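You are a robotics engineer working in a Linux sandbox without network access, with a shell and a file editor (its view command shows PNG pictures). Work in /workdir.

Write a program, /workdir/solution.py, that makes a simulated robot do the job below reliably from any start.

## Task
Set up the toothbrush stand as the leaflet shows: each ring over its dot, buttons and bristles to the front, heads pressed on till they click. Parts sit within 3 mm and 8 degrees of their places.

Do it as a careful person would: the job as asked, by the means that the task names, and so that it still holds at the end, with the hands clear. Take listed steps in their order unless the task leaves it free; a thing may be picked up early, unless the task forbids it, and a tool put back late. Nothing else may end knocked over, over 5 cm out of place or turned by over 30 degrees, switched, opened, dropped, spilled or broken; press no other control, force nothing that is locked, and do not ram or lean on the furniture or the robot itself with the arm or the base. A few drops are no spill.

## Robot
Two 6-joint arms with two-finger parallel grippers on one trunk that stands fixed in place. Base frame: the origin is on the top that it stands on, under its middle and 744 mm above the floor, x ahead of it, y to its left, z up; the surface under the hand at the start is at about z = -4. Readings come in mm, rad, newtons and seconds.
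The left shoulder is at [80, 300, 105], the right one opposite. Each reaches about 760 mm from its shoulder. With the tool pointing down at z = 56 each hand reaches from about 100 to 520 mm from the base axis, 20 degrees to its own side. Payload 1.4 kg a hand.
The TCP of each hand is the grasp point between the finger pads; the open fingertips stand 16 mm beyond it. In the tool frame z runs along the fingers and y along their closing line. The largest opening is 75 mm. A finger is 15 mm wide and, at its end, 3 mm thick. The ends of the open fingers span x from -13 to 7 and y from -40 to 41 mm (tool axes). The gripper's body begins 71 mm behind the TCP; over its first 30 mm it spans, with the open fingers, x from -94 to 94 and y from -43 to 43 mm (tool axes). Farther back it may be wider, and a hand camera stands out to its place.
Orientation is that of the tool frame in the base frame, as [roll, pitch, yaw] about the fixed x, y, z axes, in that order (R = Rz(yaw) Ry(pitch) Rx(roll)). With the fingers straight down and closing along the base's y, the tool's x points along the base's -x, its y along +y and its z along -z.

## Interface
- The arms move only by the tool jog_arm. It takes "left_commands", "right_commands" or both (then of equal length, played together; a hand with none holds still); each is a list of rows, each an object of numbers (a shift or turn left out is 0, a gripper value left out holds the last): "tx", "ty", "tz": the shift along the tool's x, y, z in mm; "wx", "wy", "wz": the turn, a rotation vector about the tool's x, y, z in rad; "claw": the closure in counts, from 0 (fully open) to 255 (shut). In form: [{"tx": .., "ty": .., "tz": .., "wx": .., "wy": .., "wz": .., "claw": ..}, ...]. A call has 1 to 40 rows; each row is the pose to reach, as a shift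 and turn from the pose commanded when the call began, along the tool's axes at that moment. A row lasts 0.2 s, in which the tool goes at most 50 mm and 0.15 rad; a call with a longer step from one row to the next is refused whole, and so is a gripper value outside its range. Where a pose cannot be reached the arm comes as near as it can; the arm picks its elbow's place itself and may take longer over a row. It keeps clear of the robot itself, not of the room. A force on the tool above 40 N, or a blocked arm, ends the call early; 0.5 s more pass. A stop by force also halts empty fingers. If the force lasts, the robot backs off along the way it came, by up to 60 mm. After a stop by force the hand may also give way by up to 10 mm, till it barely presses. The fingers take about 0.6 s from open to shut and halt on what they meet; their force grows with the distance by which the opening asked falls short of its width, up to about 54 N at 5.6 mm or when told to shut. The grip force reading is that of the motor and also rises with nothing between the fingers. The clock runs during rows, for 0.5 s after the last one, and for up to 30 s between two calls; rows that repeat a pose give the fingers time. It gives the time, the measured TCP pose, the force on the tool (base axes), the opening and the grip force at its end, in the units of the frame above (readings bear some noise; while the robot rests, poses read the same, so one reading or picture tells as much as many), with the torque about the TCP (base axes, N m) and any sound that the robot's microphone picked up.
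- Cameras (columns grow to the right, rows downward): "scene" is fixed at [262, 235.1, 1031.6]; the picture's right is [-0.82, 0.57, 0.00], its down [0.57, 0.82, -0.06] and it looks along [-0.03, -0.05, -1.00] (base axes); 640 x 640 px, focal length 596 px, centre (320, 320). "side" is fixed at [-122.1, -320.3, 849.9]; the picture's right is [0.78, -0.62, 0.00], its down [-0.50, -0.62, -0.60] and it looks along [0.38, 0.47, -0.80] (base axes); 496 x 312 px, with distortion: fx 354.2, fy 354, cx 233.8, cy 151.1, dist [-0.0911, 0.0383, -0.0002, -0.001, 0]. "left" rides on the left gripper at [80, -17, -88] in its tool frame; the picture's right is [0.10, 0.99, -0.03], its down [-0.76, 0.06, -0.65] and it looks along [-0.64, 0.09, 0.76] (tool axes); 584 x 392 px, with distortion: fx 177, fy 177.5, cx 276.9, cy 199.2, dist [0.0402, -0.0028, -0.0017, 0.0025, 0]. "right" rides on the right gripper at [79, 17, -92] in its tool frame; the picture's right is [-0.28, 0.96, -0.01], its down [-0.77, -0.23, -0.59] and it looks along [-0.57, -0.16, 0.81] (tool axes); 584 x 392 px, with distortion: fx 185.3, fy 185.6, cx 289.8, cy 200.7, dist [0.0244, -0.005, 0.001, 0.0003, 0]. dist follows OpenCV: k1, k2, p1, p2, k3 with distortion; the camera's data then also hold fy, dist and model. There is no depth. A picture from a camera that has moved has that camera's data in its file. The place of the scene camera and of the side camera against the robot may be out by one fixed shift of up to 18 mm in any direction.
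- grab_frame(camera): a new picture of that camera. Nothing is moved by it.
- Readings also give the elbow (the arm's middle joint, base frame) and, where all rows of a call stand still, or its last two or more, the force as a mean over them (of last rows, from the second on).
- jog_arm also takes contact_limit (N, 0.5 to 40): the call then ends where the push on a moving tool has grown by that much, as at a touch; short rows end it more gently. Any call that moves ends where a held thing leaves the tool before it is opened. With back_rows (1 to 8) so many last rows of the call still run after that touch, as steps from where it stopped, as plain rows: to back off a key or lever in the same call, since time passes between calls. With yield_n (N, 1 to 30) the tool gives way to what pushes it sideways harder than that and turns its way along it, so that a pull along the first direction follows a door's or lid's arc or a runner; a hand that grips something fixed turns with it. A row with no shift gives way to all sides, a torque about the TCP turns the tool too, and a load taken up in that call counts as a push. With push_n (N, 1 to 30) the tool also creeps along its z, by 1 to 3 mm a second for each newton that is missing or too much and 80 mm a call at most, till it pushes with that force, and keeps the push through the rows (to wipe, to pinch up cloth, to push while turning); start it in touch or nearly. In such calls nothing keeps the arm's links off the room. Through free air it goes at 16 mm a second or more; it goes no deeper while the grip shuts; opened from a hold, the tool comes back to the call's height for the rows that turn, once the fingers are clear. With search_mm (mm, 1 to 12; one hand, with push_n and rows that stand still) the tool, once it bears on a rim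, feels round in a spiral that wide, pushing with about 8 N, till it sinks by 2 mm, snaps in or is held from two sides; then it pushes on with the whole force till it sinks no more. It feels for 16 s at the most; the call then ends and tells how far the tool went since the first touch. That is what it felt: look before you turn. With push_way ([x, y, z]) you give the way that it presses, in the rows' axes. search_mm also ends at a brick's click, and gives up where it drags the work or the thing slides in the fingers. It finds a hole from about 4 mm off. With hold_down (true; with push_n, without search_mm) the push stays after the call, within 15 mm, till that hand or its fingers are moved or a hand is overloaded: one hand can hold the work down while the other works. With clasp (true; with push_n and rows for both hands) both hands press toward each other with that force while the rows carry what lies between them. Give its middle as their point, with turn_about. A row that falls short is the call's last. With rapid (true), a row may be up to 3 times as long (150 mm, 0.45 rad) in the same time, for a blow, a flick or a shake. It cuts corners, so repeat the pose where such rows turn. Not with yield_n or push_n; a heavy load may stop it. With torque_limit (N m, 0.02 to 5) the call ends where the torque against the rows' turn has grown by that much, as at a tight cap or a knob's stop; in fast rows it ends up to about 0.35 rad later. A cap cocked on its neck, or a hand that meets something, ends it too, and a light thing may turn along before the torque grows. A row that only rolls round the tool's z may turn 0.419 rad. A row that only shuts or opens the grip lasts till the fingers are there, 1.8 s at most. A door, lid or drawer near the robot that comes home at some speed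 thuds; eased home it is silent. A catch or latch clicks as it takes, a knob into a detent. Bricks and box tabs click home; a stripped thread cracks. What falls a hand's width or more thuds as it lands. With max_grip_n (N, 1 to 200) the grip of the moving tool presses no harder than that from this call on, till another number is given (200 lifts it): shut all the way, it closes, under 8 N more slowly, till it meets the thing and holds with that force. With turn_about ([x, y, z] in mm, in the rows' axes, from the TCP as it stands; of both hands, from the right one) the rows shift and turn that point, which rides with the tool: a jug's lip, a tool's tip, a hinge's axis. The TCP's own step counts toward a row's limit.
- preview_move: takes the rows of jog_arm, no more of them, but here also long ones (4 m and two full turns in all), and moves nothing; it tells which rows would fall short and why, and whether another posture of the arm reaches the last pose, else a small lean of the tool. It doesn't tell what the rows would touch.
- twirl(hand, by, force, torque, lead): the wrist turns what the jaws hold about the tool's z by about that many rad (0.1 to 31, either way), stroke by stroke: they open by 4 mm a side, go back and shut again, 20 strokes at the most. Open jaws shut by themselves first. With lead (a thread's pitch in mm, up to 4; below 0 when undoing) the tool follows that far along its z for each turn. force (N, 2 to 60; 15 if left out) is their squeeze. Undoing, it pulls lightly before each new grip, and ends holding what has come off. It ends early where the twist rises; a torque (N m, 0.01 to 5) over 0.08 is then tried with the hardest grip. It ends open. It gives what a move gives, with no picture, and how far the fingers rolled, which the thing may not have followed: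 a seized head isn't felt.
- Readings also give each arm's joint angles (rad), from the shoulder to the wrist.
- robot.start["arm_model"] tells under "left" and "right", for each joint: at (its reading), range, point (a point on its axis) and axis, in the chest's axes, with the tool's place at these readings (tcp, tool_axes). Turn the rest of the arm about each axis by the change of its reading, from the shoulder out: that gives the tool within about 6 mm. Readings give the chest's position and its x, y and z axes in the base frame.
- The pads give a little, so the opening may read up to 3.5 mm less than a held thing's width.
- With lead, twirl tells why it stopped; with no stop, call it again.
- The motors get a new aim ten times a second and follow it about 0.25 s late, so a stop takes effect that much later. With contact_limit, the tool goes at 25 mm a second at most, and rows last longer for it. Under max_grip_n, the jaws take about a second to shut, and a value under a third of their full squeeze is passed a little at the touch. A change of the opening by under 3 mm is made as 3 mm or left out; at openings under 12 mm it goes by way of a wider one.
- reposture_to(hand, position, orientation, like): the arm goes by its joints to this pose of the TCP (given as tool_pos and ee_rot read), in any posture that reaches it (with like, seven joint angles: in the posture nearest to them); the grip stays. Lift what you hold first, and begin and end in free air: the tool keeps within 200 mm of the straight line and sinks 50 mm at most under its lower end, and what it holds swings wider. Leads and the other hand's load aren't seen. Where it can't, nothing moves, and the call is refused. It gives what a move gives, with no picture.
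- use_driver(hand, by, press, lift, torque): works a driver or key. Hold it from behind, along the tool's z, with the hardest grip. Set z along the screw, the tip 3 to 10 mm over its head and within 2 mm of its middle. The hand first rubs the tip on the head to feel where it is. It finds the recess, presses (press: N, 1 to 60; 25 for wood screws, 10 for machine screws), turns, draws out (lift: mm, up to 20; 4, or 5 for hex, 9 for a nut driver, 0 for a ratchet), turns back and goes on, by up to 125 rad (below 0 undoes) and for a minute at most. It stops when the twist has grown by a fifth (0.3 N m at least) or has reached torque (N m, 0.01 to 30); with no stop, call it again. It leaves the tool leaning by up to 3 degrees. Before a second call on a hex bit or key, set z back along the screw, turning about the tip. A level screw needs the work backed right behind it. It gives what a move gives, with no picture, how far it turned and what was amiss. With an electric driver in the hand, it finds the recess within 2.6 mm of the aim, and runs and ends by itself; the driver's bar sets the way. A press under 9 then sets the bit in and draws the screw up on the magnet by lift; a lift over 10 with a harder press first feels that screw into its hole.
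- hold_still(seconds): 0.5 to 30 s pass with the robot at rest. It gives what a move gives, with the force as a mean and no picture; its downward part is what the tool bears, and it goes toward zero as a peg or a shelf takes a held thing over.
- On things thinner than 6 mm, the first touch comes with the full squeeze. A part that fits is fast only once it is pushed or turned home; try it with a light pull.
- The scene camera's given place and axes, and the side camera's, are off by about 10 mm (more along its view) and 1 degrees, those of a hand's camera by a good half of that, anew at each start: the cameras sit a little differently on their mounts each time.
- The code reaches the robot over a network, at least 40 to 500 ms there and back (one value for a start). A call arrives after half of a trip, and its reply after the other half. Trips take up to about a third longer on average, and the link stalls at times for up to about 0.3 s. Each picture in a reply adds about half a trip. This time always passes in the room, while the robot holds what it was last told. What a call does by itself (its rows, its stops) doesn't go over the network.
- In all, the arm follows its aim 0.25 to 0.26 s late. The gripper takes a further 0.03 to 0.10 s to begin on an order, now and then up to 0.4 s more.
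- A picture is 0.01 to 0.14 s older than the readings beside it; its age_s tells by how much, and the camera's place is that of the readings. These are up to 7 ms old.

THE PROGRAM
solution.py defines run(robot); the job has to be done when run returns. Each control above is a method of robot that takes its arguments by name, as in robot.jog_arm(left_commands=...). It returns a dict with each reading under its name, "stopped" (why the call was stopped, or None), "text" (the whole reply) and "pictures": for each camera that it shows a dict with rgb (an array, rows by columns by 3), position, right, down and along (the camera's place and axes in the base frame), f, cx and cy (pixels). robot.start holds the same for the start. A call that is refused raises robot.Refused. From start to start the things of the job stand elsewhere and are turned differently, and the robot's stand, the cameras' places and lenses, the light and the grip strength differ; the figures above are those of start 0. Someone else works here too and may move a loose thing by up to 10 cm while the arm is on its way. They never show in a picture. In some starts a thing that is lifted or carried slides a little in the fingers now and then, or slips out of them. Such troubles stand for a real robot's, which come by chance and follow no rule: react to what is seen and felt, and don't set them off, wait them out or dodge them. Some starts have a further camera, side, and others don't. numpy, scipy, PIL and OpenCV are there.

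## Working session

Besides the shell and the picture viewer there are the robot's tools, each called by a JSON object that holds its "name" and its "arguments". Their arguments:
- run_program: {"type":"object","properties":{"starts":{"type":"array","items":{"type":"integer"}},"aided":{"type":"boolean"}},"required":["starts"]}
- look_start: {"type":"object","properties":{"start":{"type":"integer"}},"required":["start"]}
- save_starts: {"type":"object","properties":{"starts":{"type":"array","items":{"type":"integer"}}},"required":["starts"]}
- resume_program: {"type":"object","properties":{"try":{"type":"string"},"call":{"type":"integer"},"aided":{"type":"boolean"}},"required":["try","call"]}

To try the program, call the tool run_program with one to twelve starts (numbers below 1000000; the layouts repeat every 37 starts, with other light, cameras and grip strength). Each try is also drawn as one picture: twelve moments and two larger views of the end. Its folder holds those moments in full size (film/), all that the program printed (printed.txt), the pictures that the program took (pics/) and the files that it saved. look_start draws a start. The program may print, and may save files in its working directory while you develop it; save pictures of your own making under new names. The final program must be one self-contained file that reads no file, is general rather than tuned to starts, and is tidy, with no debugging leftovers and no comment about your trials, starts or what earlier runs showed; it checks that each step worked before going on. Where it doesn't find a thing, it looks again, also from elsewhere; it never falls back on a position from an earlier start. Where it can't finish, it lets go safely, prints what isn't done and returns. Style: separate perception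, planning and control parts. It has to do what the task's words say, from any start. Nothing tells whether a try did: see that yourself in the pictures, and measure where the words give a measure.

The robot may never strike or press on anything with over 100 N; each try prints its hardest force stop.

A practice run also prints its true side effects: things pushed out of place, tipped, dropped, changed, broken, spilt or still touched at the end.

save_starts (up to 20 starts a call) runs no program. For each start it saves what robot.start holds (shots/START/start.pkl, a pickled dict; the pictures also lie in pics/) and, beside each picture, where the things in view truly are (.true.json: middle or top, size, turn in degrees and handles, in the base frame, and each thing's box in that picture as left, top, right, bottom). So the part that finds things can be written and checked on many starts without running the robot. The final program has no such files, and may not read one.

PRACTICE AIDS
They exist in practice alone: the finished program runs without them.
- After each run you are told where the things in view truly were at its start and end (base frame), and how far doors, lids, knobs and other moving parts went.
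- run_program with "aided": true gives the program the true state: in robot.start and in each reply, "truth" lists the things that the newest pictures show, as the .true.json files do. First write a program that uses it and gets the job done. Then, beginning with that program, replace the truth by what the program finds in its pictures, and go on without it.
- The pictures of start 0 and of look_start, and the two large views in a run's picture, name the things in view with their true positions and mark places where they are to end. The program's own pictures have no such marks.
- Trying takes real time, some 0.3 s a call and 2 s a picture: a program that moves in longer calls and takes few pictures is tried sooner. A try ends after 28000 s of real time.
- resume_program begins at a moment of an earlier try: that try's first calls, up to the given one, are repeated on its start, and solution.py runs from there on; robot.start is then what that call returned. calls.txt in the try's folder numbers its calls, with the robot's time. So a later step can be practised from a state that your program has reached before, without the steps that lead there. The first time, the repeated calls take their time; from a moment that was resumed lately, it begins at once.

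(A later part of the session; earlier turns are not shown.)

{"name": "run_program", "arguments": {"starts": [28,29,31,32,33,34,35,36,47,54,63]}}

```text
start 28: the program ran to its end; ended at 1396 s after 749 calls; force stops 0; side effects: none; picture: runs/029_start28/film.png
truly, at the start (base frame, mm): toothbrush handle middle [265.0, 371.0, 80.0], turned 159.0 degrees; pink ring middle [401.0, 240.0, 8.0], turned -169.0 degrees; brush cover middle [-5.0, -107.0, 9.0], turned -179.0 degrees; toothbrush handle middle [339.0, 363.0, 80.0], turned 141.0 degrees; teal ring middle [307.0, 284.0, 8.0], turned 63.0 degrees; brush cover middle [160.0, -328.0, 9.0], turned 33.0 degrees; toothbrush handle middle [413.0, 355.0, 80.0], turned 158.0 degrees; yellow ring middle [248.0, 258.0, 8.0], turned 148.0 degrees; brush cover middle [376.0, -155.0, 18.0], turned 94.0 degrees; mint rinsing cup middle [393.0, 131.0, 42.0], turned -11.0 degrees; mint rinsing cup middle [441.0, -192.0, 42.0], turned 52.0 degrees; brush head middle [205.0, -242.0, 40.0], turned -128.0 degrees; brush head middle [265.0, -282.0, 40.0], turned -137.0 degrees; brush head middle [353.0, -259.0, 40.0], turned -113.0 degrees; blue pyjama shorts middle [259.0, -495.0, 28.0], its own corners (two of the hem, then the upper outer ends) [[244.0, -542.0, -4.0], [362.0, -549.0, -4.0], [387.0, -442.0, -1.0], [242.0, -400.0, -2.0]], the middle of its top edge [338.0, -483.0, -4.0], 19% lying open; orange coupling middle [355.0, 527.0, 12.0], turned -106.0 degrees
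truly, at the end (base frame, mm): toothbrush handle middle [293.0, 109.0, 98.0], turned -96.0 degrees; pink ring middle [292.0, 109.0, 150.0], turned 163.0 degrees; brush cover middle [291.0, 109.0, 217.0], turned 159.0 degrees; toothbrush handle middle [287.0, 54.0, 98.0], turned -97.0 degrees; teal ring middle [286.0, 53.0, 150.0], turned -43.0 degrees; brush cover middle [279.0, 0.0, 217.0], turned -171.0 degrees; toothbrush handle middle [280.0, -1.0, 98.0], turned -97.0 degrees; yellow ring middle [281.0, -1.0, 150.0], turned -173.0 degrees; brush cover middle [285.0, 54.0, 217.0], turned -163.0 degrees; mint rinsing cup middle [289.0, 178.0, 60.0], turned -16.0 degrees; mint rinsing cup middle [262.0, -68.0, 60.0], turned 76.0 degrees; brush head middle [279.0, -1.0, 191.0], turned -96.0 degrees; brush head middle [285.0, 54.0, 191.0], turned -97.0 degrees; brush head middle [291.0, 109.0, 191.0], turned -97.0 degrees; blue pyjama shorts middle [259.0, -495.0, 28.0], its own corners (two of the hem, then the upper outer ends) [[244.0, -542.0, -4.0], [362.0, -549.0, -4.0], [387.0, -442.0, -1.0], [242.0, -400.0, -2.0]], the middle of its top edge [338.0, -483.0, -4.0], 19% lying open; green coupling middle [262.0, 537.0, 12.0], turned -106.0 degrees
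blue cover (left): the blue cover seems to have been moved
The toothbrush stand is set up.

start 29: the program ran to its end; ended at 2749 s after 1003 calls; force stops 0; side effects: none; picture: runs/029_start29/film.png
truly, at the start (base frame, mm): toothbrush handle middle [283.0, 199.0, 78.0], turned -53.0 degrees; pink ring middle [364.0, 83.0, 6.0], turned -5.0 degrees; brush cover middle [248.0, -522.0, 7.0], turned 141.0 degrees; toothbrush handle middle [357.0, 188.0, 78.0], turned 119.0 degrees; teal ring middle [437.0, 85.0, 6.0], turned -151.0 degrees; brush cover middle [208.0, -401.0, 16.0], turned 114.0 degrees; toothbrush handle middle [431.0, 178.0, 78.0], turned 55.0 degrees; yellow ring middle [257.0, 133.0, 6.0], turned 0.0 degrees; brush cover middle [383.0, -286.0, 16.0], turned -109.0 degrees; mint rinsing cup middle [495.0, 97.0, 41.0], turned 18.0 degrees; mint rinsing cup middle [460.0, -399.0, 41.0], turned 79.0 degrees; brush head middle [172.0, -415.0, 39.0], turned -78.0 degrees; brush head middle [269.0, -408.0, 39.0], turned -50.0 degrees; brush head middle [347.0, -426.0, 39.0], turned -87.0 degrees; orange coupling middle [378.0, 352.0, 10.0], turned -108.0 degrees; pink coupling middle [434.0, 405.0, 10.0], turned -108.0 degrees
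truly, at the end (base frame, mm): toothbrush handle middle [286.0, -172.0, 96.0], turned -98.0 degrees; pink ring middle [302.0, -63.0, 148.0], turned 1.0 degrees; brush cover middle [293.0, -117.0, 215.0], turned -26.0 degrees; toothbrush handle middle [295.0, -118.0, 96.0], turned -99.0 degrees; teal ring middle [294.0, -117.0, 148.0], turned -155.0 degrees; brush cover middle [208.0, -401.0, 16.0], turned 114.0 degrees; toothbrush handle middle [302.0, -63.0, 96.0], turned -98.0 degrees; yellow ring middle [286.0, -173.0, 148.0], turned -89.0 degrees; brush cover middle [301.0, -63.0, 215.0], turned -65.0 degrees; mint rinsing cup middle [300.0, 6.0, 59.0], turned -35.0 degrees; mint rinsing cup middle [265.0, -241.0, 59.0], turned 169.0 degrees; brush head middle [293.0, -117.0, 189.0], turned -99.0 degrees; brush head middle [269.0, -408.0, 39.0], turned -50.0 degrees; brush head middle [300.0, -63.0, 189.0], turned -98.0 degrees; blue pyjama shorts middle [246.0, -666.0, 26.0], its own corners (two of the hem, then the upper outer ends) [[232.0, -712.0, -6.0], [351.0, -720.0, -6.0], [377.0, -614.0, -3.0], [235.0, -570.0, -4.0]], the middle of its top edge [327.0, -656.0, -6.0], 18% lying open; green coupling middle [285.0, 366.0, 10.0], turned -108.0 degrees
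yellow ring (right): the right arm was stopped: stopped in row 26 (right hand): the held thing left the tool; the commanded pose is now the measured one
yellow ring (right): the part is not in sight
yellow ring (right): the part is not in sight
yellow ring (right): the part is not in sight
Not done: yellow ring (right), white head (right), blue cover (right).

start 31: the program ran to its end; ended at 1312 s after 597 calls; force stops 0; side effects: none; picture: runs/029_start31/film.png
truly, at the start (base frame, mm): toothbrush handle middle [150.0, 450.0, 77.0], turned 155.0 degrees; pink ring middle [228.0, 390.0, 8.0], turned 89.0 degrees; brush cover middle [288.0, -68.0, 17.0], turned -135.0 degrees; toothbrush handle middle [221.0, 463.0, 77.0], turned -155.0 degrees; teal ring middle [172.0, 372.0, 8.0], turned -73.0 degrees; brush cover middle [216.0, -57.0, 17.0], turned -138.0 degrees; toothbrush handle middle [292.0, 476.0, 77.0], turned -34.0 degrees; yellow ring middle [289.0, 383.0, 8.0], turned 145.0 degrees; brush cover middle [389.0, -86.0, 17.0], turned -147.0 degrees; mint rinsing cup middle [374.0, 263.0, 41.0], turned -133.0 degrees; mint rinsing cup middle [470.0, -5.0, 41.0], turned 161.0 degrees; brush head middle [274.0, -139.0, 39.0], turned -28.0 degrees; brush head middle [328.0, -133.0, 39.0], turned -71.0 degrees; brush head middle [386.0, -127.0, 39.0], turned -1.0 degrees; blue pyjama shorts middle [385.0, -373.0, 28.0], its own corners (two of the hem, then the upper outer ends) [[383.0, -422.0, -4.0], [499.0, -395.0, -4.0], [493.0, -285.0, -1.0], [341.0, -287.0, -2.0]], the middle of its top edge [457.0, -338.0, -4.0], 19% lying open; toothbrush work board middle [408.0, 189.0, 6.0], turned -80.0 degrees
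truly, at the end (base frame, mm): toothbrush handle middle [268.0, 110.0, 94.0], turned -80.0 degrees; pink ring middle [249.0, 215.0, 145.0], turned -51.0 degrees; brush cover middle [257.0, 162.0, 209.0], turned -132.0 degrees; toothbrush handle middle [248.0, 215.0, 94.0], turned -80.0 degrees; teal ring middle [258.0, 162.0, 145.0], turned -55.0 degrees; brush cover middle [247.0, 215.0, 209.0], turned -105.0 degrees; toothbrush handle middle [258.0, 162.0, 94.0], turned -81.0 degrees; yellow ring middle [268.0, 110.0, 145.0], turned 155.0 degrees; brush cover middle [267.0, 110.0, 209.0], turned -150.0 degrees; mint rinsing cup middle [224.0, 279.0, 58.0], turned -55.0 degrees; mint rinsing cup middle [268.0, 40.0, 58.0], turned -151.0 degrees; brush head middle [257.0, 162.0, 185.0], turned -80.0 degrees; brush head middle [247.0, 215.0, 185.0], turned -81.0 degrees; brush head middle [267.0, 109.0, 185.0], turned -80.0 degrees; green coupling middle [124.0, 600.0, 12.0], turned -128.0 degrees; blue pyjama shorts middle [385.0, -373.0, 28.0], its own corners (two of the hem, then the upper outer ends) [[383.0, -422.0, -4.0], [499.0, -395.0, -4.0], [493.0, -285.0, -1.0], [341.0, -287.0, -2.0]], the middle of its top edge [457.0, -338.0, -4.0], 19% lying open
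The toothbrush stand is set up.

start 32: the program ran to its end; ended at 1341 s after 606 calls; force stops 0; side effects: none; picture: runs/029_start32/film.png
truly, at the start (base frame, mm): toothbrush handle middle [271.0, 381.0, 81.0], turned -167.0 degrees; pink ring middle [410.0, 288.0, 12.0], turned 97.0 degrees; brush cover middle [95.0, -66.0, 13.0], turned 59.0 degrees; toothbrush handle middle [341.0, 372.0, 81.0], turned -57.0 degrees; teal ring middle [239.0, 301.0, 12.0], turned 75.0 degrees; brush cover middle [86.0, 2.0, 13.0], turned -168.0 degrees; toothbrush handle middle [411.0, 363.0, 81.0], turned -55.0 degrees; yellow ring middle [342.0, 269.0, 12.0], turned 61.0 degrees; brush cover middle [449.0, -29.0, 21.0], turned -159.0 degrees; mint rinsing cup middle [424.0, 70.0, 45.0], turned -72.0 degrees; mint rinsing cup middle [457.0, -161.0, 45.0], turned -104.0 degrees; brush head middle [200.0, -182.0, 43.0], turned -102.0 degrees; brush head middle [272.0, -202.0, 43.0], turned -104.0 degrees; brush head middle [325.0, -249.0, 43.0], turned -72.0 degrees; orange coupling middle [349.0, 497.0, 17.0], turned -40.0 degrees; blue pyjama shorts middle [247.0, -469.0, 33.0], its own corners (two of the hem, then the upper outer ends) [[231.0, -515.0, 1.0], [348.0, -523.0, 1.0], [375.0, -417.0, 4.0], [230.0, -373.0, 3.0]], the middle of its top edge [325.0, -457.0, 1.0], 19% lying open
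truly, at the end (base frame, mm): toothbrush handle middle [294.0, 131.0, 98.0], turned -97.0 degrees; pink ring middle [295.0, 131.0, 147.0], turned 60.0 degrees; brush cover middle [293.0, 133.0, 211.0], turned -16.0 degrees; toothbrush handle middle [281.0, 27.0, 98.0], turned -95.0 degrees; teal ring middle [288.0, 80.0, 147.0], turned -50.0 degrees; brush cover middle [280.0, 28.0, 211.0], turned -25.0 degrees; toothbrush handle middle [288.0, 80.0, 98.0], turned -98.0 degrees; yellow ring middle [282.0, 28.0, 147.0], turned -25.0 degrees; brush cover middle [286.0, 80.0, 211.0], turned -158.0 degrees; mint rinsing cup middle [292.0, 199.0, 62.0], turned -94.0 degrees; mint rinsing cup middle [262.0, -36.0, 62.0], turned -67.0 degrees; brush head middle [293.0, 132.0, 186.0], turned -96.0 degrees; brush head middle [286.0, 80.0, 186.0], turned -96.0 degrees; brush head middle [280.0, 28.0, 186.0], turned -94.0 degrees; blue pyjama shorts middle [247.0, -469.0, 33.0], its own corners (two of the hem, then the upper outer ends) [[231.0, -515.0, 1.0], [348.0, -523.0, 1.0], [375.0, -417.0, 4.0], [230.0, -373.0, 3.0]], the middle of its top edge [325.0, -457.0, 1.0], 19% lying open; blue coupling middle [260.0, 642.0, 17.0], turned -100.0 degrees
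The toothbrush stand is set up.

start 33: the program ran to its end; ended at 1953 s after 893 calls; force stops 0; side effects: none; picture: runs/029_start33/film.png
truly, at the start (base frame, mm): toothbrush handle middle [251.0, 165.0, 79.0], turned 178.0 degrees; pink ring middle [232.0, 80.0, 11.0], turned -7.0 degrees; brush cover middle [157.0, -255.0, 12.0], turned 26.0 degrees; toothbrush handle middle [321.0, 167.0, 79.0], turned -19.0 degrees; teal ring middle [392.0, 64.0, 11.0], turned -77.0 degrees; brush cover middle [323.0, -500.0, 12.0], turned -126.0 degrees; toothbrush handle middle [391.0, 170.0, 79.0], turned -19.0 degrees; yellow ring middle [321.0, 104.0, 11.0], turned 35.0 degrees; brush cover middle [434.0, -356.0, 20.0], turned 53.0 degrees; mint rinsing cup middle [430.0, -118.0, 43.0], turned -105.0 degrees; mint rinsing cup middle [430.0, -261.0, 43.0], turned 131.0 degrees; brush head middle [256.0, -427.0, 41.0], turned -87.0 degrees; brush head middle [342.0, -406.0, 41.0], turned -72.0 degrees; brush head middle [416.0, -425.0, 41.0], turned -110.0 degrees; orange coupling middle [342.0, 355.0, 16.0], turned -44.0 degrees; inlet block middle [454.0, 411.0, 47.0], turned -96.0 degrees
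truly, at the end (base frame, mm): toothbrush handle middle [312.0, -74.0, 95.0], turned -88.0 degrees; pink ring middle [312.0, -73.0, 144.0], turned -35.0 degrees; brush cover middle [314.0, -179.0, 207.0], turned -126.0 degrees; toothbrush handle middle [316.0, -178.0, 95.0], turned -84.0 degrees; teal ring middle [313.0, -125.0, 144.0], turned -83.0 degrees; brush cover middle [311.0, -73.0, 207.0], turned -75.0 degrees; toothbrush handle middle [314.0, -125.0, 95.0], turned -87.0 degrees; yellow ring middle [317.0, -178.0, 144.0], turned -10.0 degrees; brush cover middle [312.0, -125.0, 207.0], turned 72.0 degrees; mint rinsing cup middle [300.0, -9.0, 60.0], turned -111.0 degrees; mint rinsing cup middle [308.0, -244.0, 60.0], turned 85.0 degrees; brush head middle [311.0, -74.0, 183.0], turned -89.0 degrees; brush head middle [312.0, -126.0, 183.0], turned -88.0 degrees; brush head middle [315.0, -178.0, 183.0], turned -85.0 degrees; green coupling middle [197.0, 310.0, 16.0], turned -114.0 degrees; orange coupling middle [342.0, 355.0, 16.0], turned -44.0 degrees
white handle (left): the left arm was stopped: stopped in row 7 (left hand): the held thing left the tool; the commanded pose is now the measured one
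white handle (left): the white handle does not go down
white handle (left): the white handle is not where it should be
mint cup (left): the right arm was stopped: stopped in row 10 (right hand): the held thing left the tool; the commanded pose is now the measured one
The toothbrush stand is set up.

start 34: the program ran to its end; ended at 1791 s after 741 calls; force stops 0; side effects: none; picture: runs/029_start34/film.png
truly, at the start (base frame, mm): toothbrush handle middle [231.0, 148.0, 78.0], turned 179.0 degrees; pink ring middle [298.0, 70.0, 9.0], turned 152.0 degrees; brush cover middle [397.0, -328.0, 18.0], turned -82.0 degrees; toothbrush handle middle [301.0, 155.0, 78.0], turned 54.0 degrees; teal ring middle [240.0, 80.0, 9.0], turned 51.0 degrees; brush cover middle [133.0, -317.0, 10.0], turned -172.0 degrees; toothbrush handle middle [371.0, 163.0, 78.0], turned 161.0 degrees; yellow ring middle [396.0, 81.0, 9.0], turned -28.0 degrees; brush cover middle [430.0, -238.0, 18.0], turned 156.0 degrees; mint rinsing cup middle [412.0, -36.0, 42.0], turned -135.0 degrees; mint rinsing cup middle [510.0, -360.0, 42.0], turned -158.0 degrees; brush head middle [309.0, -446.0, 40.0], turned -73.0 degrees; brush head middle [375.0, -415.0, 40.0], turned -91.0 degrees; brush head middle [425.0, -414.0, 40.0], turned -82.0 degrees; inlet block middle [435.0, 388.0, 44.0], turned -84.0 degrees; orange coupling middle [274.0, 334.0, 13.0], turned -94.0 degrees
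truly, at the end (base frame, mm): toothbrush handle middle [308.0, -90.0, 95.0], turned -85.0 degrees; pink ring middle [308.0, -90.0, 144.0], turned 128.0 degrees; brush cover middle [312.0, -142.0, 208.0], turned -57.0 degrees; toothbrush handle middle [319.0, -195.0, 95.0], turned -85.0 degrees; teal ring middle [314.0, -142.0, 144.0], turned 11.0 degrees; brush cover middle [317.0, -194.0, 208.0], turned 135.0 degrees; toothbrush handle middle [314.0, -142.0, 95.0], turned -84.0 degrees; yellow ring middle [319.0, -194.0, 144.0], turned -52.0 degrees; brush cover middle [307.0, -89.0, 208.0], turned 144.0 degrees; mint rinsing cup middle [292.0, -25.0, 59.0], turned -76.0 degrees; mint rinsing cup middle [315.0, -261.0, 59.0], turned -55.0 degrees; brush head middle [307.0, -90.0, 183.0], turned -84.0 degrees; brush head middle [312.0, -142.0, 183.0], turned -85.0 degrees; brush head middle [318.0, -195.0, 183.0], turned -86.0 degrees; blue coupling middle [221.0, 389.0, 13.0], turned -94.0 degrees; green coupling middle [181.0, 324.0, 13.0], turned -94.0 degrees
blue cover (left): the right arm was stopped: stopped in row 8 (right hand): the held thing left the tool; the commanded pose is now the measured one
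The toothbrush stand is set up.

start 35: the program ran to its end; ended at 1521 s after 721 calls; force stops 0; side effects: none; picture: runs/029_start35/film.png
truly, at the start (base frame, mm): toothbrush handle middle [294.0, 213.0, 80.0], turned -128.0 degrees; pink ring middle [359.0, 103.0, 11.0], turned -31.0 degrees; brush cover middle [193.0, -456.0, 12.0], turned -148.0 degrees; toothbrush handle middle [363.0, 196.0, 80.0], turned -35.0 degrees; teal ring middle [399.0, 84.0, 11.0], turned 111.0 degrees; brush cover middle [181.0, -330.0, 20.0], turned -78.0 degrees; toothbrush handle middle [432.0, 180.0, 80.0], turned 159.0 degrees; yellow ring middle [262.0, 126.0, 11.0], turned 171.0 degrees; brush cover middle [324.0, -183.0, 20.0], turned -79.0 degrees; mint rinsing cup middle [447.0, 5.0, 44.0], turned 166.0 degrees; mint rinsing cup middle [366.0, -355.0, 44.0], turned 26.0 degrees; brush head middle [157.0, -381.0, 42.0], turned -137.0 degrees; brush head middle [205.0, -400.0, 42.0], turned -88.0 degrees; brush head middle [290.0, -417.0, 42.0], turned -105.0 degrees; orange coupling middle [395.0, 375.0, 16.0], turned -113.0 degrees; green coupling middle [304.0, 397.0, 16.0], turned -113.0 degrees
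truly, at the end (base frame, mm): toothbrush handle middle [266.0, -139.0, 96.0], turned -103.0 degrees; pink ring middle [290.0, -36.0, 146.0], turned -28.0 degrees; brush cover middle [289.0, -36.0, 209.0], turned 49.0 degrees; toothbrush handle middle [279.0, -88.0, 96.0], turned -103.0 degrees; teal ring middle [279.0, -88.0, 146.0], turned 106.0 degrees; brush cover middle [264.0, -138.0, 209.0], turned -137.0 degrees; toothbrush handle middle [291.0, -36.0, 96.0], turned -103.0 degrees; yellow ring middle [266.0, -138.0, 146.0], turned 146.0 degrees; brush cover middle [277.0, -87.0, 209.0], turned -54.0 degrees; mint rinsing cup middle [241.0, -200.0, 61.0], turned -177.0 degrees; mint rinsing cup middle [296.0, 31.0, 61.0], turned 156.0 degrees; brush head middle [265.0, -139.0, 185.0], turned -104.0 degrees; brush head middle [277.0, -87.0, 185.0], turned -104.0 degrees; brush head middle [289.0, -36.0, 185.0], turned -104.0 degrees; blue pyjama shorts middle [178.0, -628.0, 32.0], its own corners (two of the hem, then the upper outer ends) [[157.0, -672.0, 0.0], [274.0, -694.0, 0.0], [312.0, -591.0, 3.0], [172.0, -532.0, 2.0]], the middle of its top edge [258.0, -625.0, 0.0], 19% lying open; green coupling middle [304.0, 397.0, 16.0], turned -113.0 degrees
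white handle (middle): the blue cover seems to have been moved
mint cup (left): the stand seems to have been moved
The toothbrush stand is set up.

start 36: the program ran to its end; ended at 1134 s after 541 calls; force stops 0; side effects: none; picture: runs/029_start36/film.png
truly, at the start (base frame, mm): toothbrush handle middle [133.0, 483.0, 73.0], turned -52.0 degrees; pink ring middle [164.0, 393.0, 4.0], turned -151.0 degrees; brush cover middle [398.0, -15.0, 13.0], turned -71.0 degrees; toothbrush handle middle [202.0, 500.0, 73.0], turned 49.0 degrees; teal ring middle [218.0, 440.0, 4.0], turned -95.0 degrees; brush cover middle [318.0, 28.0, 13.0], turned 150.0 degrees; toothbrush handle middle [271.0, 517.0, 73.0], turned -131.0 degrees; yellow ring middle [298.0, 449.0, 4.0], turned 123.0 degrees; brush cover middle [429.0, 92.0, 13.0], turned 107.0 degrees; mint rinsing cup middle [414.0, 270.0, 37.0], turned 104.0 degrees; mint rinsing cup middle [381.0, 156.0, 37.0], turned -97.0 degrees; brush head middle [255.0, -110.0, 35.0], turned -85.0 degrees; brush head middle [351.0, -91.0, 35.0], turned -49.0 degrees; brush head middle [387.0, -59.0, 35.0], turned -142.0 degrees; blue pyjama shorts middle [414.0, -320.0, 25.0], its own corners (two of the hem, then the upper outer ends) [[416.0, -368.0, -7.0], [529.0, -334.0, -7.0], [516.0, -225.0, -4.0], [365.0, -236.0, -5.0]], the middle of its top edge [484.0, -280.0, -7.0], 19% lying open; toothbrush work board middle [402.0, 243.0, 2.0], turned -76.0 degrees
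truly, at the end (base frame, mm): toothbrush handle middle [269.0, 155.0, 90.0], turned -76.0 degrees; pink ring middle [244.0, 257.0, 140.0], turned 72.0 degrees; brush cover middle [243.0, 257.0, 203.0], turned -64.0 degrees; toothbrush handle middle [256.0, 207.0, 90.0], turned -77.0 degrees; teal ring middle [256.0, 207.0, 140.0], turned -89.0 degrees; brush cover middle [267.0, 155.0, 204.0], turned 171.0 degrees; toothbrush handle middle [244.0, 258.0, 90.0], turned -77.0 degrees; yellow ring middle [269.0, 155.0, 140.0], turned 122.0 degrees; brush cover middle [255.0, 206.0, 203.0], turned 54.0 degrees; mint rinsing cup middle [274.0, 90.0, 54.0], turned 148.0 degrees; mint rinsing cup middle [218.0, 319.0, 54.0], turned 30.0 degrees; brush head middle [255.0, 207.0, 179.0], turned -77.0 degrees; brush head middle [267.0, 155.0, 179.0], turned -79.0 degrees; brush head middle [243.0, 258.0, 179.0], turned -76.0 degrees; blue pyjama shorts middle [414.0, -320.0, 22.0], its own corners (two of the hem, then the upper outer ends) [[416.0, -368.0, -7.0], [529.0, -334.0, -7.0], [516.0, -225.0, -4.0], [365.0, -236.0, -6.0]], the middle of its top edge [483.0, -280.0, -7.0], 19% lying open; green coupling middle [59.0, 650.0, 9.0], turned -86.0 degrees
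The toothbrush stand is set up.

start 47: the program ran to its end; ended at 1278 s after 600 calls; force stops 0; side effects: none; picture: runs/029_start47/film.png
truly, at the start (base frame, mm): toothbrush handle middle [324.0, 338.0, 72.0], turned -118.0 degrees; pink ring middle [298.0, 280.0, 3.0], turned 55.0 degrees; brush cover middle [244.0, -331.0, 3.0], turned -145.0 degrees; toothbrush handle middle [393.0, 321.0, 72.0], turned 148.0 degrees; teal ring middle [388.0, 265.0, 3.0], turned -158.0 degrees; brush cover middle [102.0, -98.0, 3.0], turned -170.0 degrees; toothbrush handle middle [462.0, 304.0, 72.0], turned 95.0 degrees; yellow ring middle [445.0, 248.0, 3.0], turned 165.0 degrees; brush cover middle [440.0, -145.0, 12.0], turned 166.0 degrees; mint rinsing cup middle [383.0, -7.0, 36.0], turned -33.0 degrees; mint rinsing cup middle [365.0, -143.0, 36.0], turned 114.0 degrees; brush head middle [165.0, -245.0, 34.0], turned -121.0 degrees; brush head middle [260.0, -247.0, 34.0], turned -106.0 degrees; brush head middle [301.0, -279.0, 34.0], turned -110.0 degrees; blue coupling middle [410.0, 526.0, 7.0], turned -91.0 degrees; green coupling middle [361.0, 531.0, 7.0], turned -71.0 degrees
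truly, at the end (base frame, mm): toothbrush handle middle [290.0, -15.0, 89.0], turned -105.0 degrees; pink ring middle [317.0, 87.0, 138.0], turned -47.0 degrees; brush cover middle [302.0, 37.0, 202.0], turned -17.0 degrees; toothbrush handle middle [317.0, 87.0, 89.0], turned -103.0 degrees; teal ring middle [304.0, 36.0, 138.0], turned -114.0 degrees; brush cover middle [315.0, 88.0, 202.0], turned 93.0 degrees; toothbrush handle middle [303.0, 36.0, 89.0], turned -103.0 degrees; yellow ring middle [291.0, -15.0, 138.0], turned -149.0 degrees; brush cover middle [288.0, -16.0, 202.0], turned 136.0 degrees; mint rinsing cup middle [321.0, 154.0, 53.0], turned -62.0 degrees; mint rinsing cup middle [265.0, -77.0, 53.0], turned 175.0 degrees; brush head middle [289.0, -15.0, 178.0], turned -103.0 degrees; brush head middle [315.0, 87.0, 178.0], turned -102.0 degrees; brush head middle [302.0, 36.0, 178.0], turned -105.0 degrees; blue pyjama shorts middle [197.0, -504.0, 23.0], its own corners (two of the hem, then the upper outer ends) [[175.0, -547.0, -9.0], [291.0, -570.0, -8.0], [331.0, -468.0, -5.0], [192.0, -407.0, -7.0]], the middle of its top edge [276.0, -501.0, -8.0], 19% lying open; green coupling middle [361.0, 531.0, 7.0], turned -71.0 degrees
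The toothbrush stand is set up.

start 54: the program ran to its end; ended at 4597 s after 1756 calls; force stops 0; side effects: none; picture: runs/029_start54/film.png
truly, at the start (base frame, mm): toothbrush handle middle [164.0, 502.0, 81.0], turned 130.0 degrees; pink ring middle [352.0, 402.0, 10.0], turned -121.0 degrees; brush cover middle [219.0, -154.0, 19.0], turned -38.0 degrees; toothbrush handle middle [237.0, 513.0, 81.0], turned -114.0 degrees; teal ring middle [202.0, 407.0, 10.0], turned 133.0 degrees; brush cover middle [370.0, -125.0, 19.0], turned 46.0 degrees; toothbrush handle middle [311.0, 523.0, 81.0], turned -89.0 degrees; yellow ring middle [247.0, 400.0, 10.0], turned 21.0 degrees; brush cover middle [363.0, 51.0, 19.0], turned -150.0 degrees; mint rinsing cup middle [432.0, 222.0, 44.0], turned -23.0 degrees; mint rinsing cup middle [459.0, 71.0, 44.0], turned -20.0 degrees; brush head middle [251.0, -100.0, 42.0], turned -115.0 degrees; brush head middle [326.0, -82.0, 42.0], turned -162.0 degrees; brush head middle [373.0, -100.0, 42.0], turned -84.0 degrees; blue pyjama shorts middle [375.0, -336.0, 30.0], its own corners (two of the hem, then the upper outer ends) [[371.0, -385.0, -2.0], [488.0, -362.0, -2.0], [486.0, -252.0, 1.0], [334.0, -248.0, 0.0]], the middle of its top edge [448.0, -304.0, -2.0], 19% lying open; toothbrush work board middle [418.0, 225.0, 8.0], turned -82.0 degrees
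truly, at the end (base frame, mm): toothbrush handle middle [272.0, 148.0, 99.0], turned -83.0 degrees; pink ring middle [286.0, -91.0, 16.0], turned 6.0 degrees; brush cover middle [219.0, -154.0, 19.0], turned -38.0 degrees; toothbrush handle middle [264.0, 203.0, 99.0], turned -82.0 degrees; teal ring middle [265.0, 203.0, 151.0], turned -6.0 degrees; brush cover middle [370.0, -125.0, 19.0], turned 46.0 degrees; toothbrush handle middle [280.0, -39.0, 17.0], turned -173.0 degrees; yellow ring middle [272.0, 148.0, 151.0], turned -11.0 degrees; brush cover middle [262.0, 201.0, 217.0], turned -74.0 degrees; mint rinsing cup middle [236.0, 324.0, 62.0], turned -30.0 degrees; mint rinsing cup middle [270.0, 79.0, 62.0], turned -49.0 degrees; brush head middle [300.0, -135.0, 12.0], turned -153.0 degrees; brush head middle [263.0, 202.0, 192.0], turned -82.0 degrees; brush head middle [261.0, -14.0, 26.0], turned 134.0 degrees; blue pyjama shorts middle [375.0, -336.0, 30.0], its own corners (two of the hem, then the upper outer ends) [[371.0, -385.0, -2.0], [488.0, -362.0, -2.0], [486.0, -252.0, 1.0], [334.0, -248.0, 0.0]], the middle of its top edge [448.0, -304.0, -2.0], 19% lying open; orange coupling middle [265.0, 674.0, 14.0], turned -57.0 degrees
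white head (left): the white head does not go down
white head (left): the white head is not where it should be
white head (left): the blue cover seems to have been moved
white head (left): the white head does not go down
white head (middle): the white head seems to have been moved
white head (right): the blue cover seems to have been moved
white head (right): the white head does not go down
white head (right): the white head is not where it should be
white head (left): the white head seems to have been moved
white head (left): the white head has slid in the fingers
white head (right): the white head is not where it should be
white head (right): the white head has slid in the fingers
white head (right): there is no clear way for the arm
white head (left): the white head does not go down
white head (left): a straight move is out of the left arm's reach
white head (left): the white head is not where it should be
white head (left): the white head seems to have been moved
white head (right): the white head does not go down
white head (right): the white head is not where it should be
mint cup (left): the stand seems to have been moved
Not done: white head (left), white head (right), blue cover (left), blue cover (right).

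start 63: the program ran to its end; ended at 1519 s after 700 calls; force stops 0; side effects: none; picture: runs/029_start63/film.png
truly, at the start (base frame, mm): toothbrush handle middle [206.0, 474.0, 76.0], turned -128.0 degrees; pink ring middle [192.0, 365.0, 7.0], turned 73.0 degrees; brush cover middle [234.0, -162.0, 16.0], turned 69.0 degrees; toothbrush handle middle [278.0, 473.0, 76.0], turned -105.0 degrees; teal ring middle [336.0, 369.0, 7.0], turned 173.0 degrees; brush cover middle [157.0, 42.0, 16.0], turned -113.0 degrees; toothbrush handle middle [349.0, 471.0, 76.0], turned -3.0 degrees; yellow ring middle [283.0, 396.0, 7.0], turned -179.0 degrees; brush cover middle [426.0, 80.0, 16.0], turned -166.0 degrees; mint rinsing cup middle [388.0, 131.0, 40.0], turned -56.0 degrees; mint rinsing cup middle [343.0, 31.0, 40.0], turned -10.0 degrees; brush head middle [199.0, -105.0, 38.0], turned -104.0 degrees; brush head middle [263.0, -129.0, 38.0], turned -103.0 degrees; brush head middle [333.0, -143.0, 38.0], turned -95.0 degrees; toothbrush work board middle [405.0, 169.0, 5.0], turned -91.0 degrees; blue pyjama shorts middle [271.0, -378.0, 27.0], its own corners (two of the hem, then the upper outer ends) [[259.0, -425.0, -5.0], [378.0, -422.0, -5.0], [394.0, -313.0, -2.0], [245.0, -284.0, -3.0]], the middle of its top edge [348.0, -358.0, -5.0], 19% lying open
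truly, at the end (base frame, mm): toothbrush handle middle [256.0, 225.0, 93.0], turned -91.0 degrees; pink ring middle [256.0, 225.0, 143.0], turned 113.0 degrees; brush cover middle [252.0, 172.0, 208.0], turned 163.0 degrees; toothbrush handle middle [254.0, 171.0, 93.0], turned -91.0 degrees; teal ring middle [254.0, 171.0, 143.0], turned 164.0 degrees; brush cover middle [254.0, 225.0, 208.0], turned -92.0 degrees; toothbrush handle middle [253.0, 118.0, 93.0], turned -92.0 degrees; yellow ring middle [253.0, 118.0, 143.0], turned 164.0 degrees; brush cover middle [251.0, 118.0, 208.0], turned -173.0 degrees; mint rinsing cup middle [246.0, 291.0, 57.0], turned -27.0 degrees; mint rinsing cup middle [240.0, 51.0, 57.0], turned -162.0 degrees; brush head middle [254.0, 225.0, 183.0], turned -91.0 degrees; brush head middle [252.0, 118.0, 183.0], turned -84.0 degrees; brush head middle [253.0, 171.0, 183.0], turned -91.0 degrees; blue pyjama shorts middle [271.0, -378.0, 27.0], its own corners (two of the hem, then the upper outer ends) [[259.0, -425.0, -5.0], [378.0, -422.0, -5.0], [394.0, -313.0, -2.0], [245.0, -284.0, -3.0]], the middle of its top edge [348.0, -358.0, -5.0], 19% lying open; green coupling middle [229.0, 655.0, 11.0], turned -99.0 degrees
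white handle (right): the white handle has slid in the fingers
mint cup (right): the left arm was stopped: stopped in row 6 (left hand): the held thing left the tool; the commanded pose is now the measured one
The toothbrush stand is set up.
```

```bash
cd /workdir; ls runs/029_start54; ls runs/029_start54/pics | wc -l; ls runs/029_start54/pics | sed -n 150,170p; cat runs/029_start54/pics/$(ls runs/029_start54/pics | grep json | sed -n 80p) | head -c 800; echo; awk '{printf "%s%s ", ($4=="grab_frame"?$1:""), ($4=="jog_arm"?".":$4=="preview_move"?"P":$4=="reposture_to"?"R":"")}' runs/029_start54/calls.txt | tr -d ' ' | head -c 1500
```

```text
calls.txt
film
film.png
pics
printed.txt
solution.py
654
1145_left.png
1149_left.json
1149_left.png
1162_left.json
1162_left.png
1164_left.json
1164_left.png
1166_left.json
1166_left.png
1168_left.json
1168_left.png
1170_left.json
1170_left.png
1172_left.json
1172_left.png
1178_right.json
1178_right.png
1180_right.json
1180_right.png
1185_left.json
1185_left.png
{"position": [244.0, -38.8, 240.9], "right": [-0.781, 0.6151, -0.1084], "down": [0.4467, 0.6715, 0.5912], "along": [0.4365, 0.4133, -0.7992], "f": 201.1, "cx": 294.0, "cy": 193.2, "fy": 201.0, "dist": [0.0312, -0.0129, -0.0015, -0.0004, 0], "model": "radial", "age_s": 0.037}
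.R...R...10.12.14.16.18.20.22.24.26.28.30.32.34.36..39.41.43.45.47.49.51.53.55.57.59.61.63.65..68.70.72.74....R.81.83..86.........96..........107.109.111.113..116........125..............140.142.144.146..149...........161...........173........182.........192...........204..............219.221..224......231............244.246.248.250...254......261...........273.275.277.279..282........291............304.306.308.310..313.......321..........332.334.336.338..341..........352.......360........369........378........387.........397...401...405........414.416.418.420.422.424.426.R.430..433.435.437.439.441.443.R..448..451.R.455.457.459.461.463.465.467.R..472.........482................499..............514.............528..............543.............557.............571...............587..............602.604.606.608.610.612.R..617..620.622.624.626.R..631............644............................673.675.677.679.R..684...............700.702.R..707..710.R.714.716.718.720.722.R..727.........737.............................767..........778..........789......796........805..........816........825................842.844.846.848.850.852.R.856.R.860..863.865.867.869.871.873.875.877..880.................898.900..903...................923.925..928..931.933.935.937..940..........951....956..........967.969.971.973.975.977.979.981..984.986.R.990.992.R.996.998.R.1002.1004.1006.R.1010.1012.R.1016.1018.1020.1022.1024..1027.................1045.1047.R..1052..........1063.........1073...1077..........
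```

View /workdir/runs/029_start54/film.png

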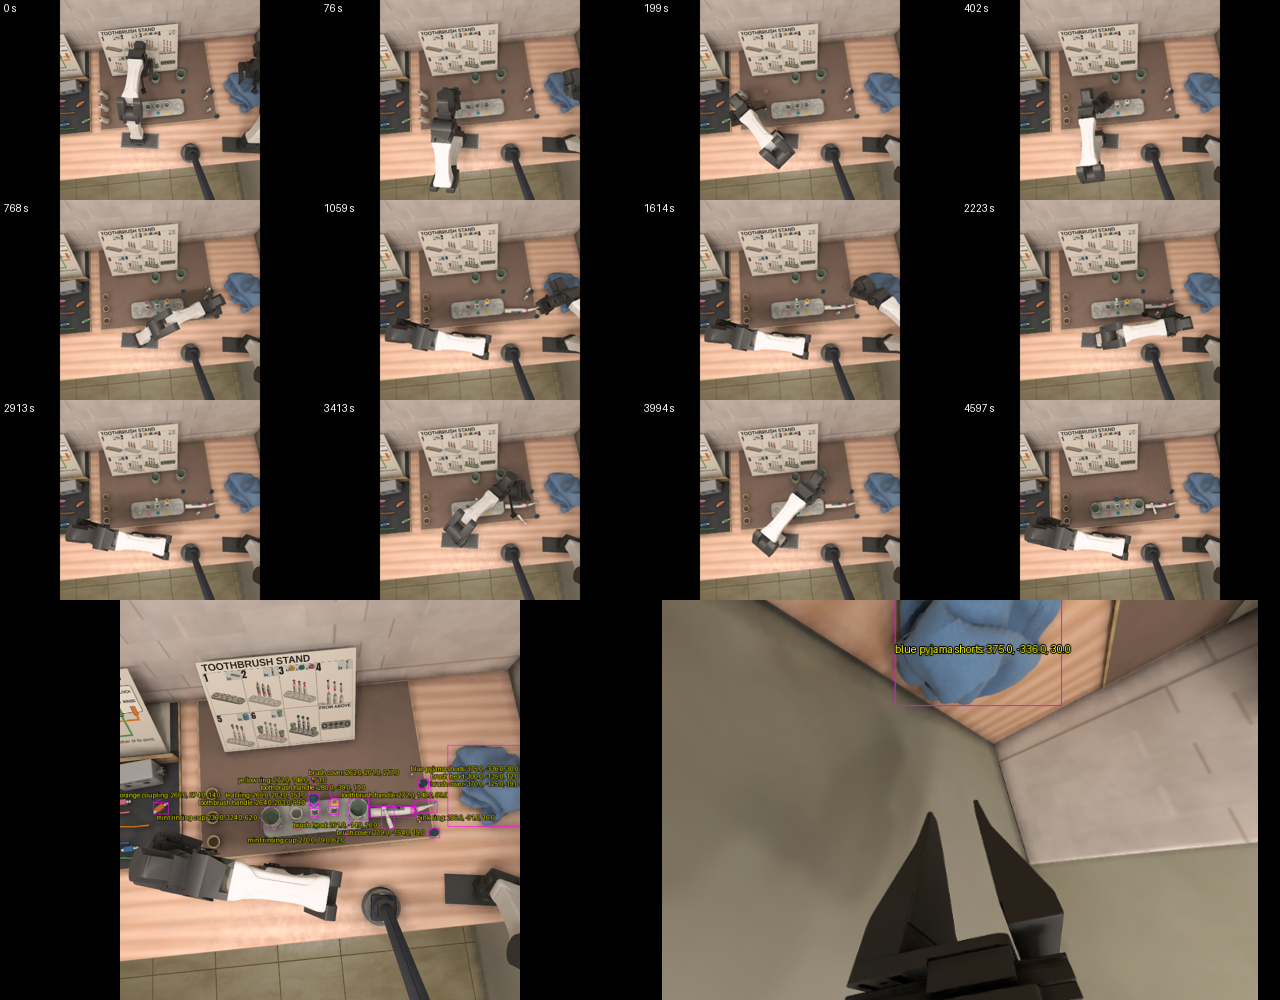

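```bash
cd /workdir; sed -n 480,516p runs/029_start54/calls.txt | tr '\n' ';'; cat > dev/tile.py <<'E'
import sys,glob,cv2,numpy as np
run=sys.argv[1]; ims=[]; full='full' in sys.argv
for n in sys.argv[2:]:
    if n=='full': continue
    f=[f for f in glob.glob(f'/workdir/runs/{run}/pics/*.png') if int(f.split('/')[-1].split('_')[0])==int(n)][0]
    im=cv2.imread(f)[::-1,::-1]; im=im.copy() if full else cv2.resize(im[60:300,190:410],None,fx=2,fy=2,interpolation=cv2.INTER_CUBIC); cv2.putText(im,n,(5,15),0,.5,(0,255,0)); ims.append(im)
k=2 if full else 3
while len(ims)%k: ims.append(ims[0]*0)
cv2.imwrite('/workdir/pics/a.png',np.vstack([np.hstack(ims[i:i+k]) for i in range(0,len(ims),k)]))
E
python dev/tile.py 029_start54 482 499 514 528 543 587
```

```text
480 1123.2 s jog_arm;481 1125.3 s jog_arm;482 1125.5 s grab_frame;483 1129.6 s jog_arm;484 1131.3 s jog_arm;485 1132.8 s jog_arm;486 1134.3 s jog_arm;487 1135.8 s jog_arm;488 1137.7 s jog_arm;489 1139.6 s jog_arm;490 1141.3 s jog_arm;491 1142.4 s jog_arm;492 1143.5 s jog_arm;493 1144.5 s jog_arm;494 1145.6 s jog_arm;495 1146.8 s jog_arm;496 1147.9 s jog_arm;497 1149.0 s jog_arm;498 1153.0 s jog_arm;499 1153.2 s grab_frame;500 1156.2 s jog_arm;501 1157.9 s jog_arm;502 1159.4 s jog_arm;503 1161.3 s jog_arm;504 1162.8 s jog_arm;505 1164.3 s jog_arm;506 1165.4 s jog_arm;507 1166.5 s jog_arm;508 1167.6 s jog_arm;509 1168.7 s jog_arm;510 1169.8 s jog_arm;511 1170.9 s jog_arm;512 1172.0 s jog_arm;513 1176.1 s jog_arm;514 1176.3 s grab_frame;515 1179.2 s jog_arm;516 1180.9 s jog_arm;Traceback (most recent call last):
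  File "/workdir/dev/tile.py", line 5, in <module>
    f=[f for f in glob.glob(f'/workdir/runs/{run}/pics/*.png') if int(f.split('/')[-1].split('_')[0])==int(n)][0]
      ~~~~~~~~~~~~~~~~~~~~~~~~~~~~~~~~~~~~~~~~~~~~~~~~~~~~~~~~~~~~~~~~~~~~~~~~~~~~~~~~~~~~~~~~~~~~~~~~~~~~~~~~^^^
IndexError: list index out of range
```

View /workdir/pics/a.png

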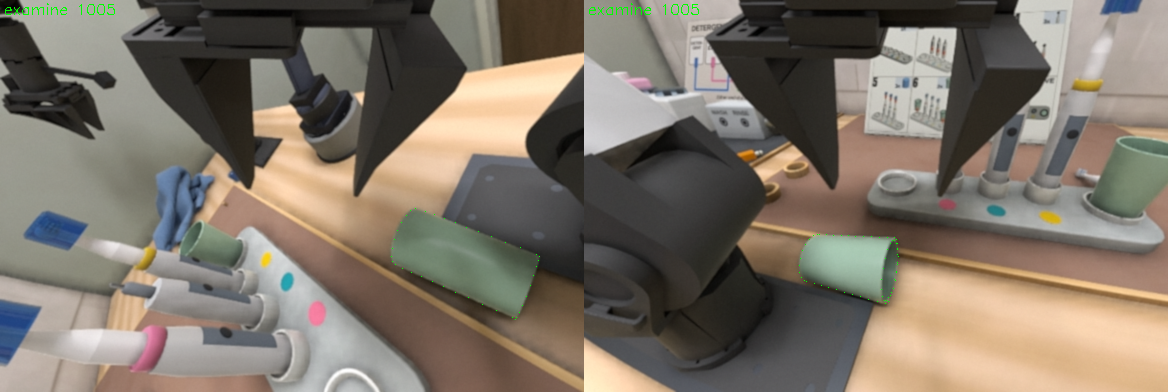

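```bash
cd /workdir; python - <<'E'
s=open('dev/tile.py').read()
s=s.replace("for n in sys.argv[2:]:","F=sorted(glob.glob(f'/workdir/runs/{run}/pics/*.png'),key=lambda f:int(f.split('/')[-1].split('_')[0])); F=[f for f in F if '/000_' not in f]; G=[l.split()[0] for l in open(f'/workdir/runs/{run}/calls.txt') if 'grab' in l]; print(len(F),len(G))\nfor n in sys.argv[2:]:")
s=s.replace("f=[f for f in glob.glob(f'/workdir/runs/{run}/pics/*.png') if int(f.split('/')[-1].split('_')[0])==int(n)][0]","f=F[G.index(n)]")
open('dev/tile.py','w').write(s)
E
python dev/tile.py 029_start54 352 360 369 378 387 397 401 405; sed -n 350,415p runs/029_start54/calls.txt | awk '{printf "%s:%s%s ",$1,$2,($4=="grab_frame"?"G":"")}'
```

```text
323 323
350:780.1 351:782.2 352:782.4G 353:787.5 354:789.4 355:790.9 356:792.5 357:794.2 358:796.1 359:798.2 360:798.4G 361:801.7 362:803.6 363:805.1 364:806.8 365:808.5 366:810.1 367:812.0 368:814.2 369:814.4G 370:817.6 371:819.3 372:820.8 373:822.4 374:824.1 375:825.9 376:827.8 377:829.8 378:830.0G 379:833.2 380:834.9 381:836.4 382:838.1 383:839.6 384:841.1 385:843.0 386:845.1 387:845.3G 388:848.8 389:850.5 390:852.1 391:853.6 392:855.1 393:856.8 394:858.7 395:860.5 396:862.6 397:862.8G 398:866.1 399:868.0 400:869.5 401:869.7G 402:872.8 403:874.7 404:876.2 405:876.4G 406:879.0 407:886.4 408:890.3 409:892.0 410:893.9 411:895.4 412:897.9 413:904.0 414:904.2G 415:909.9 
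```

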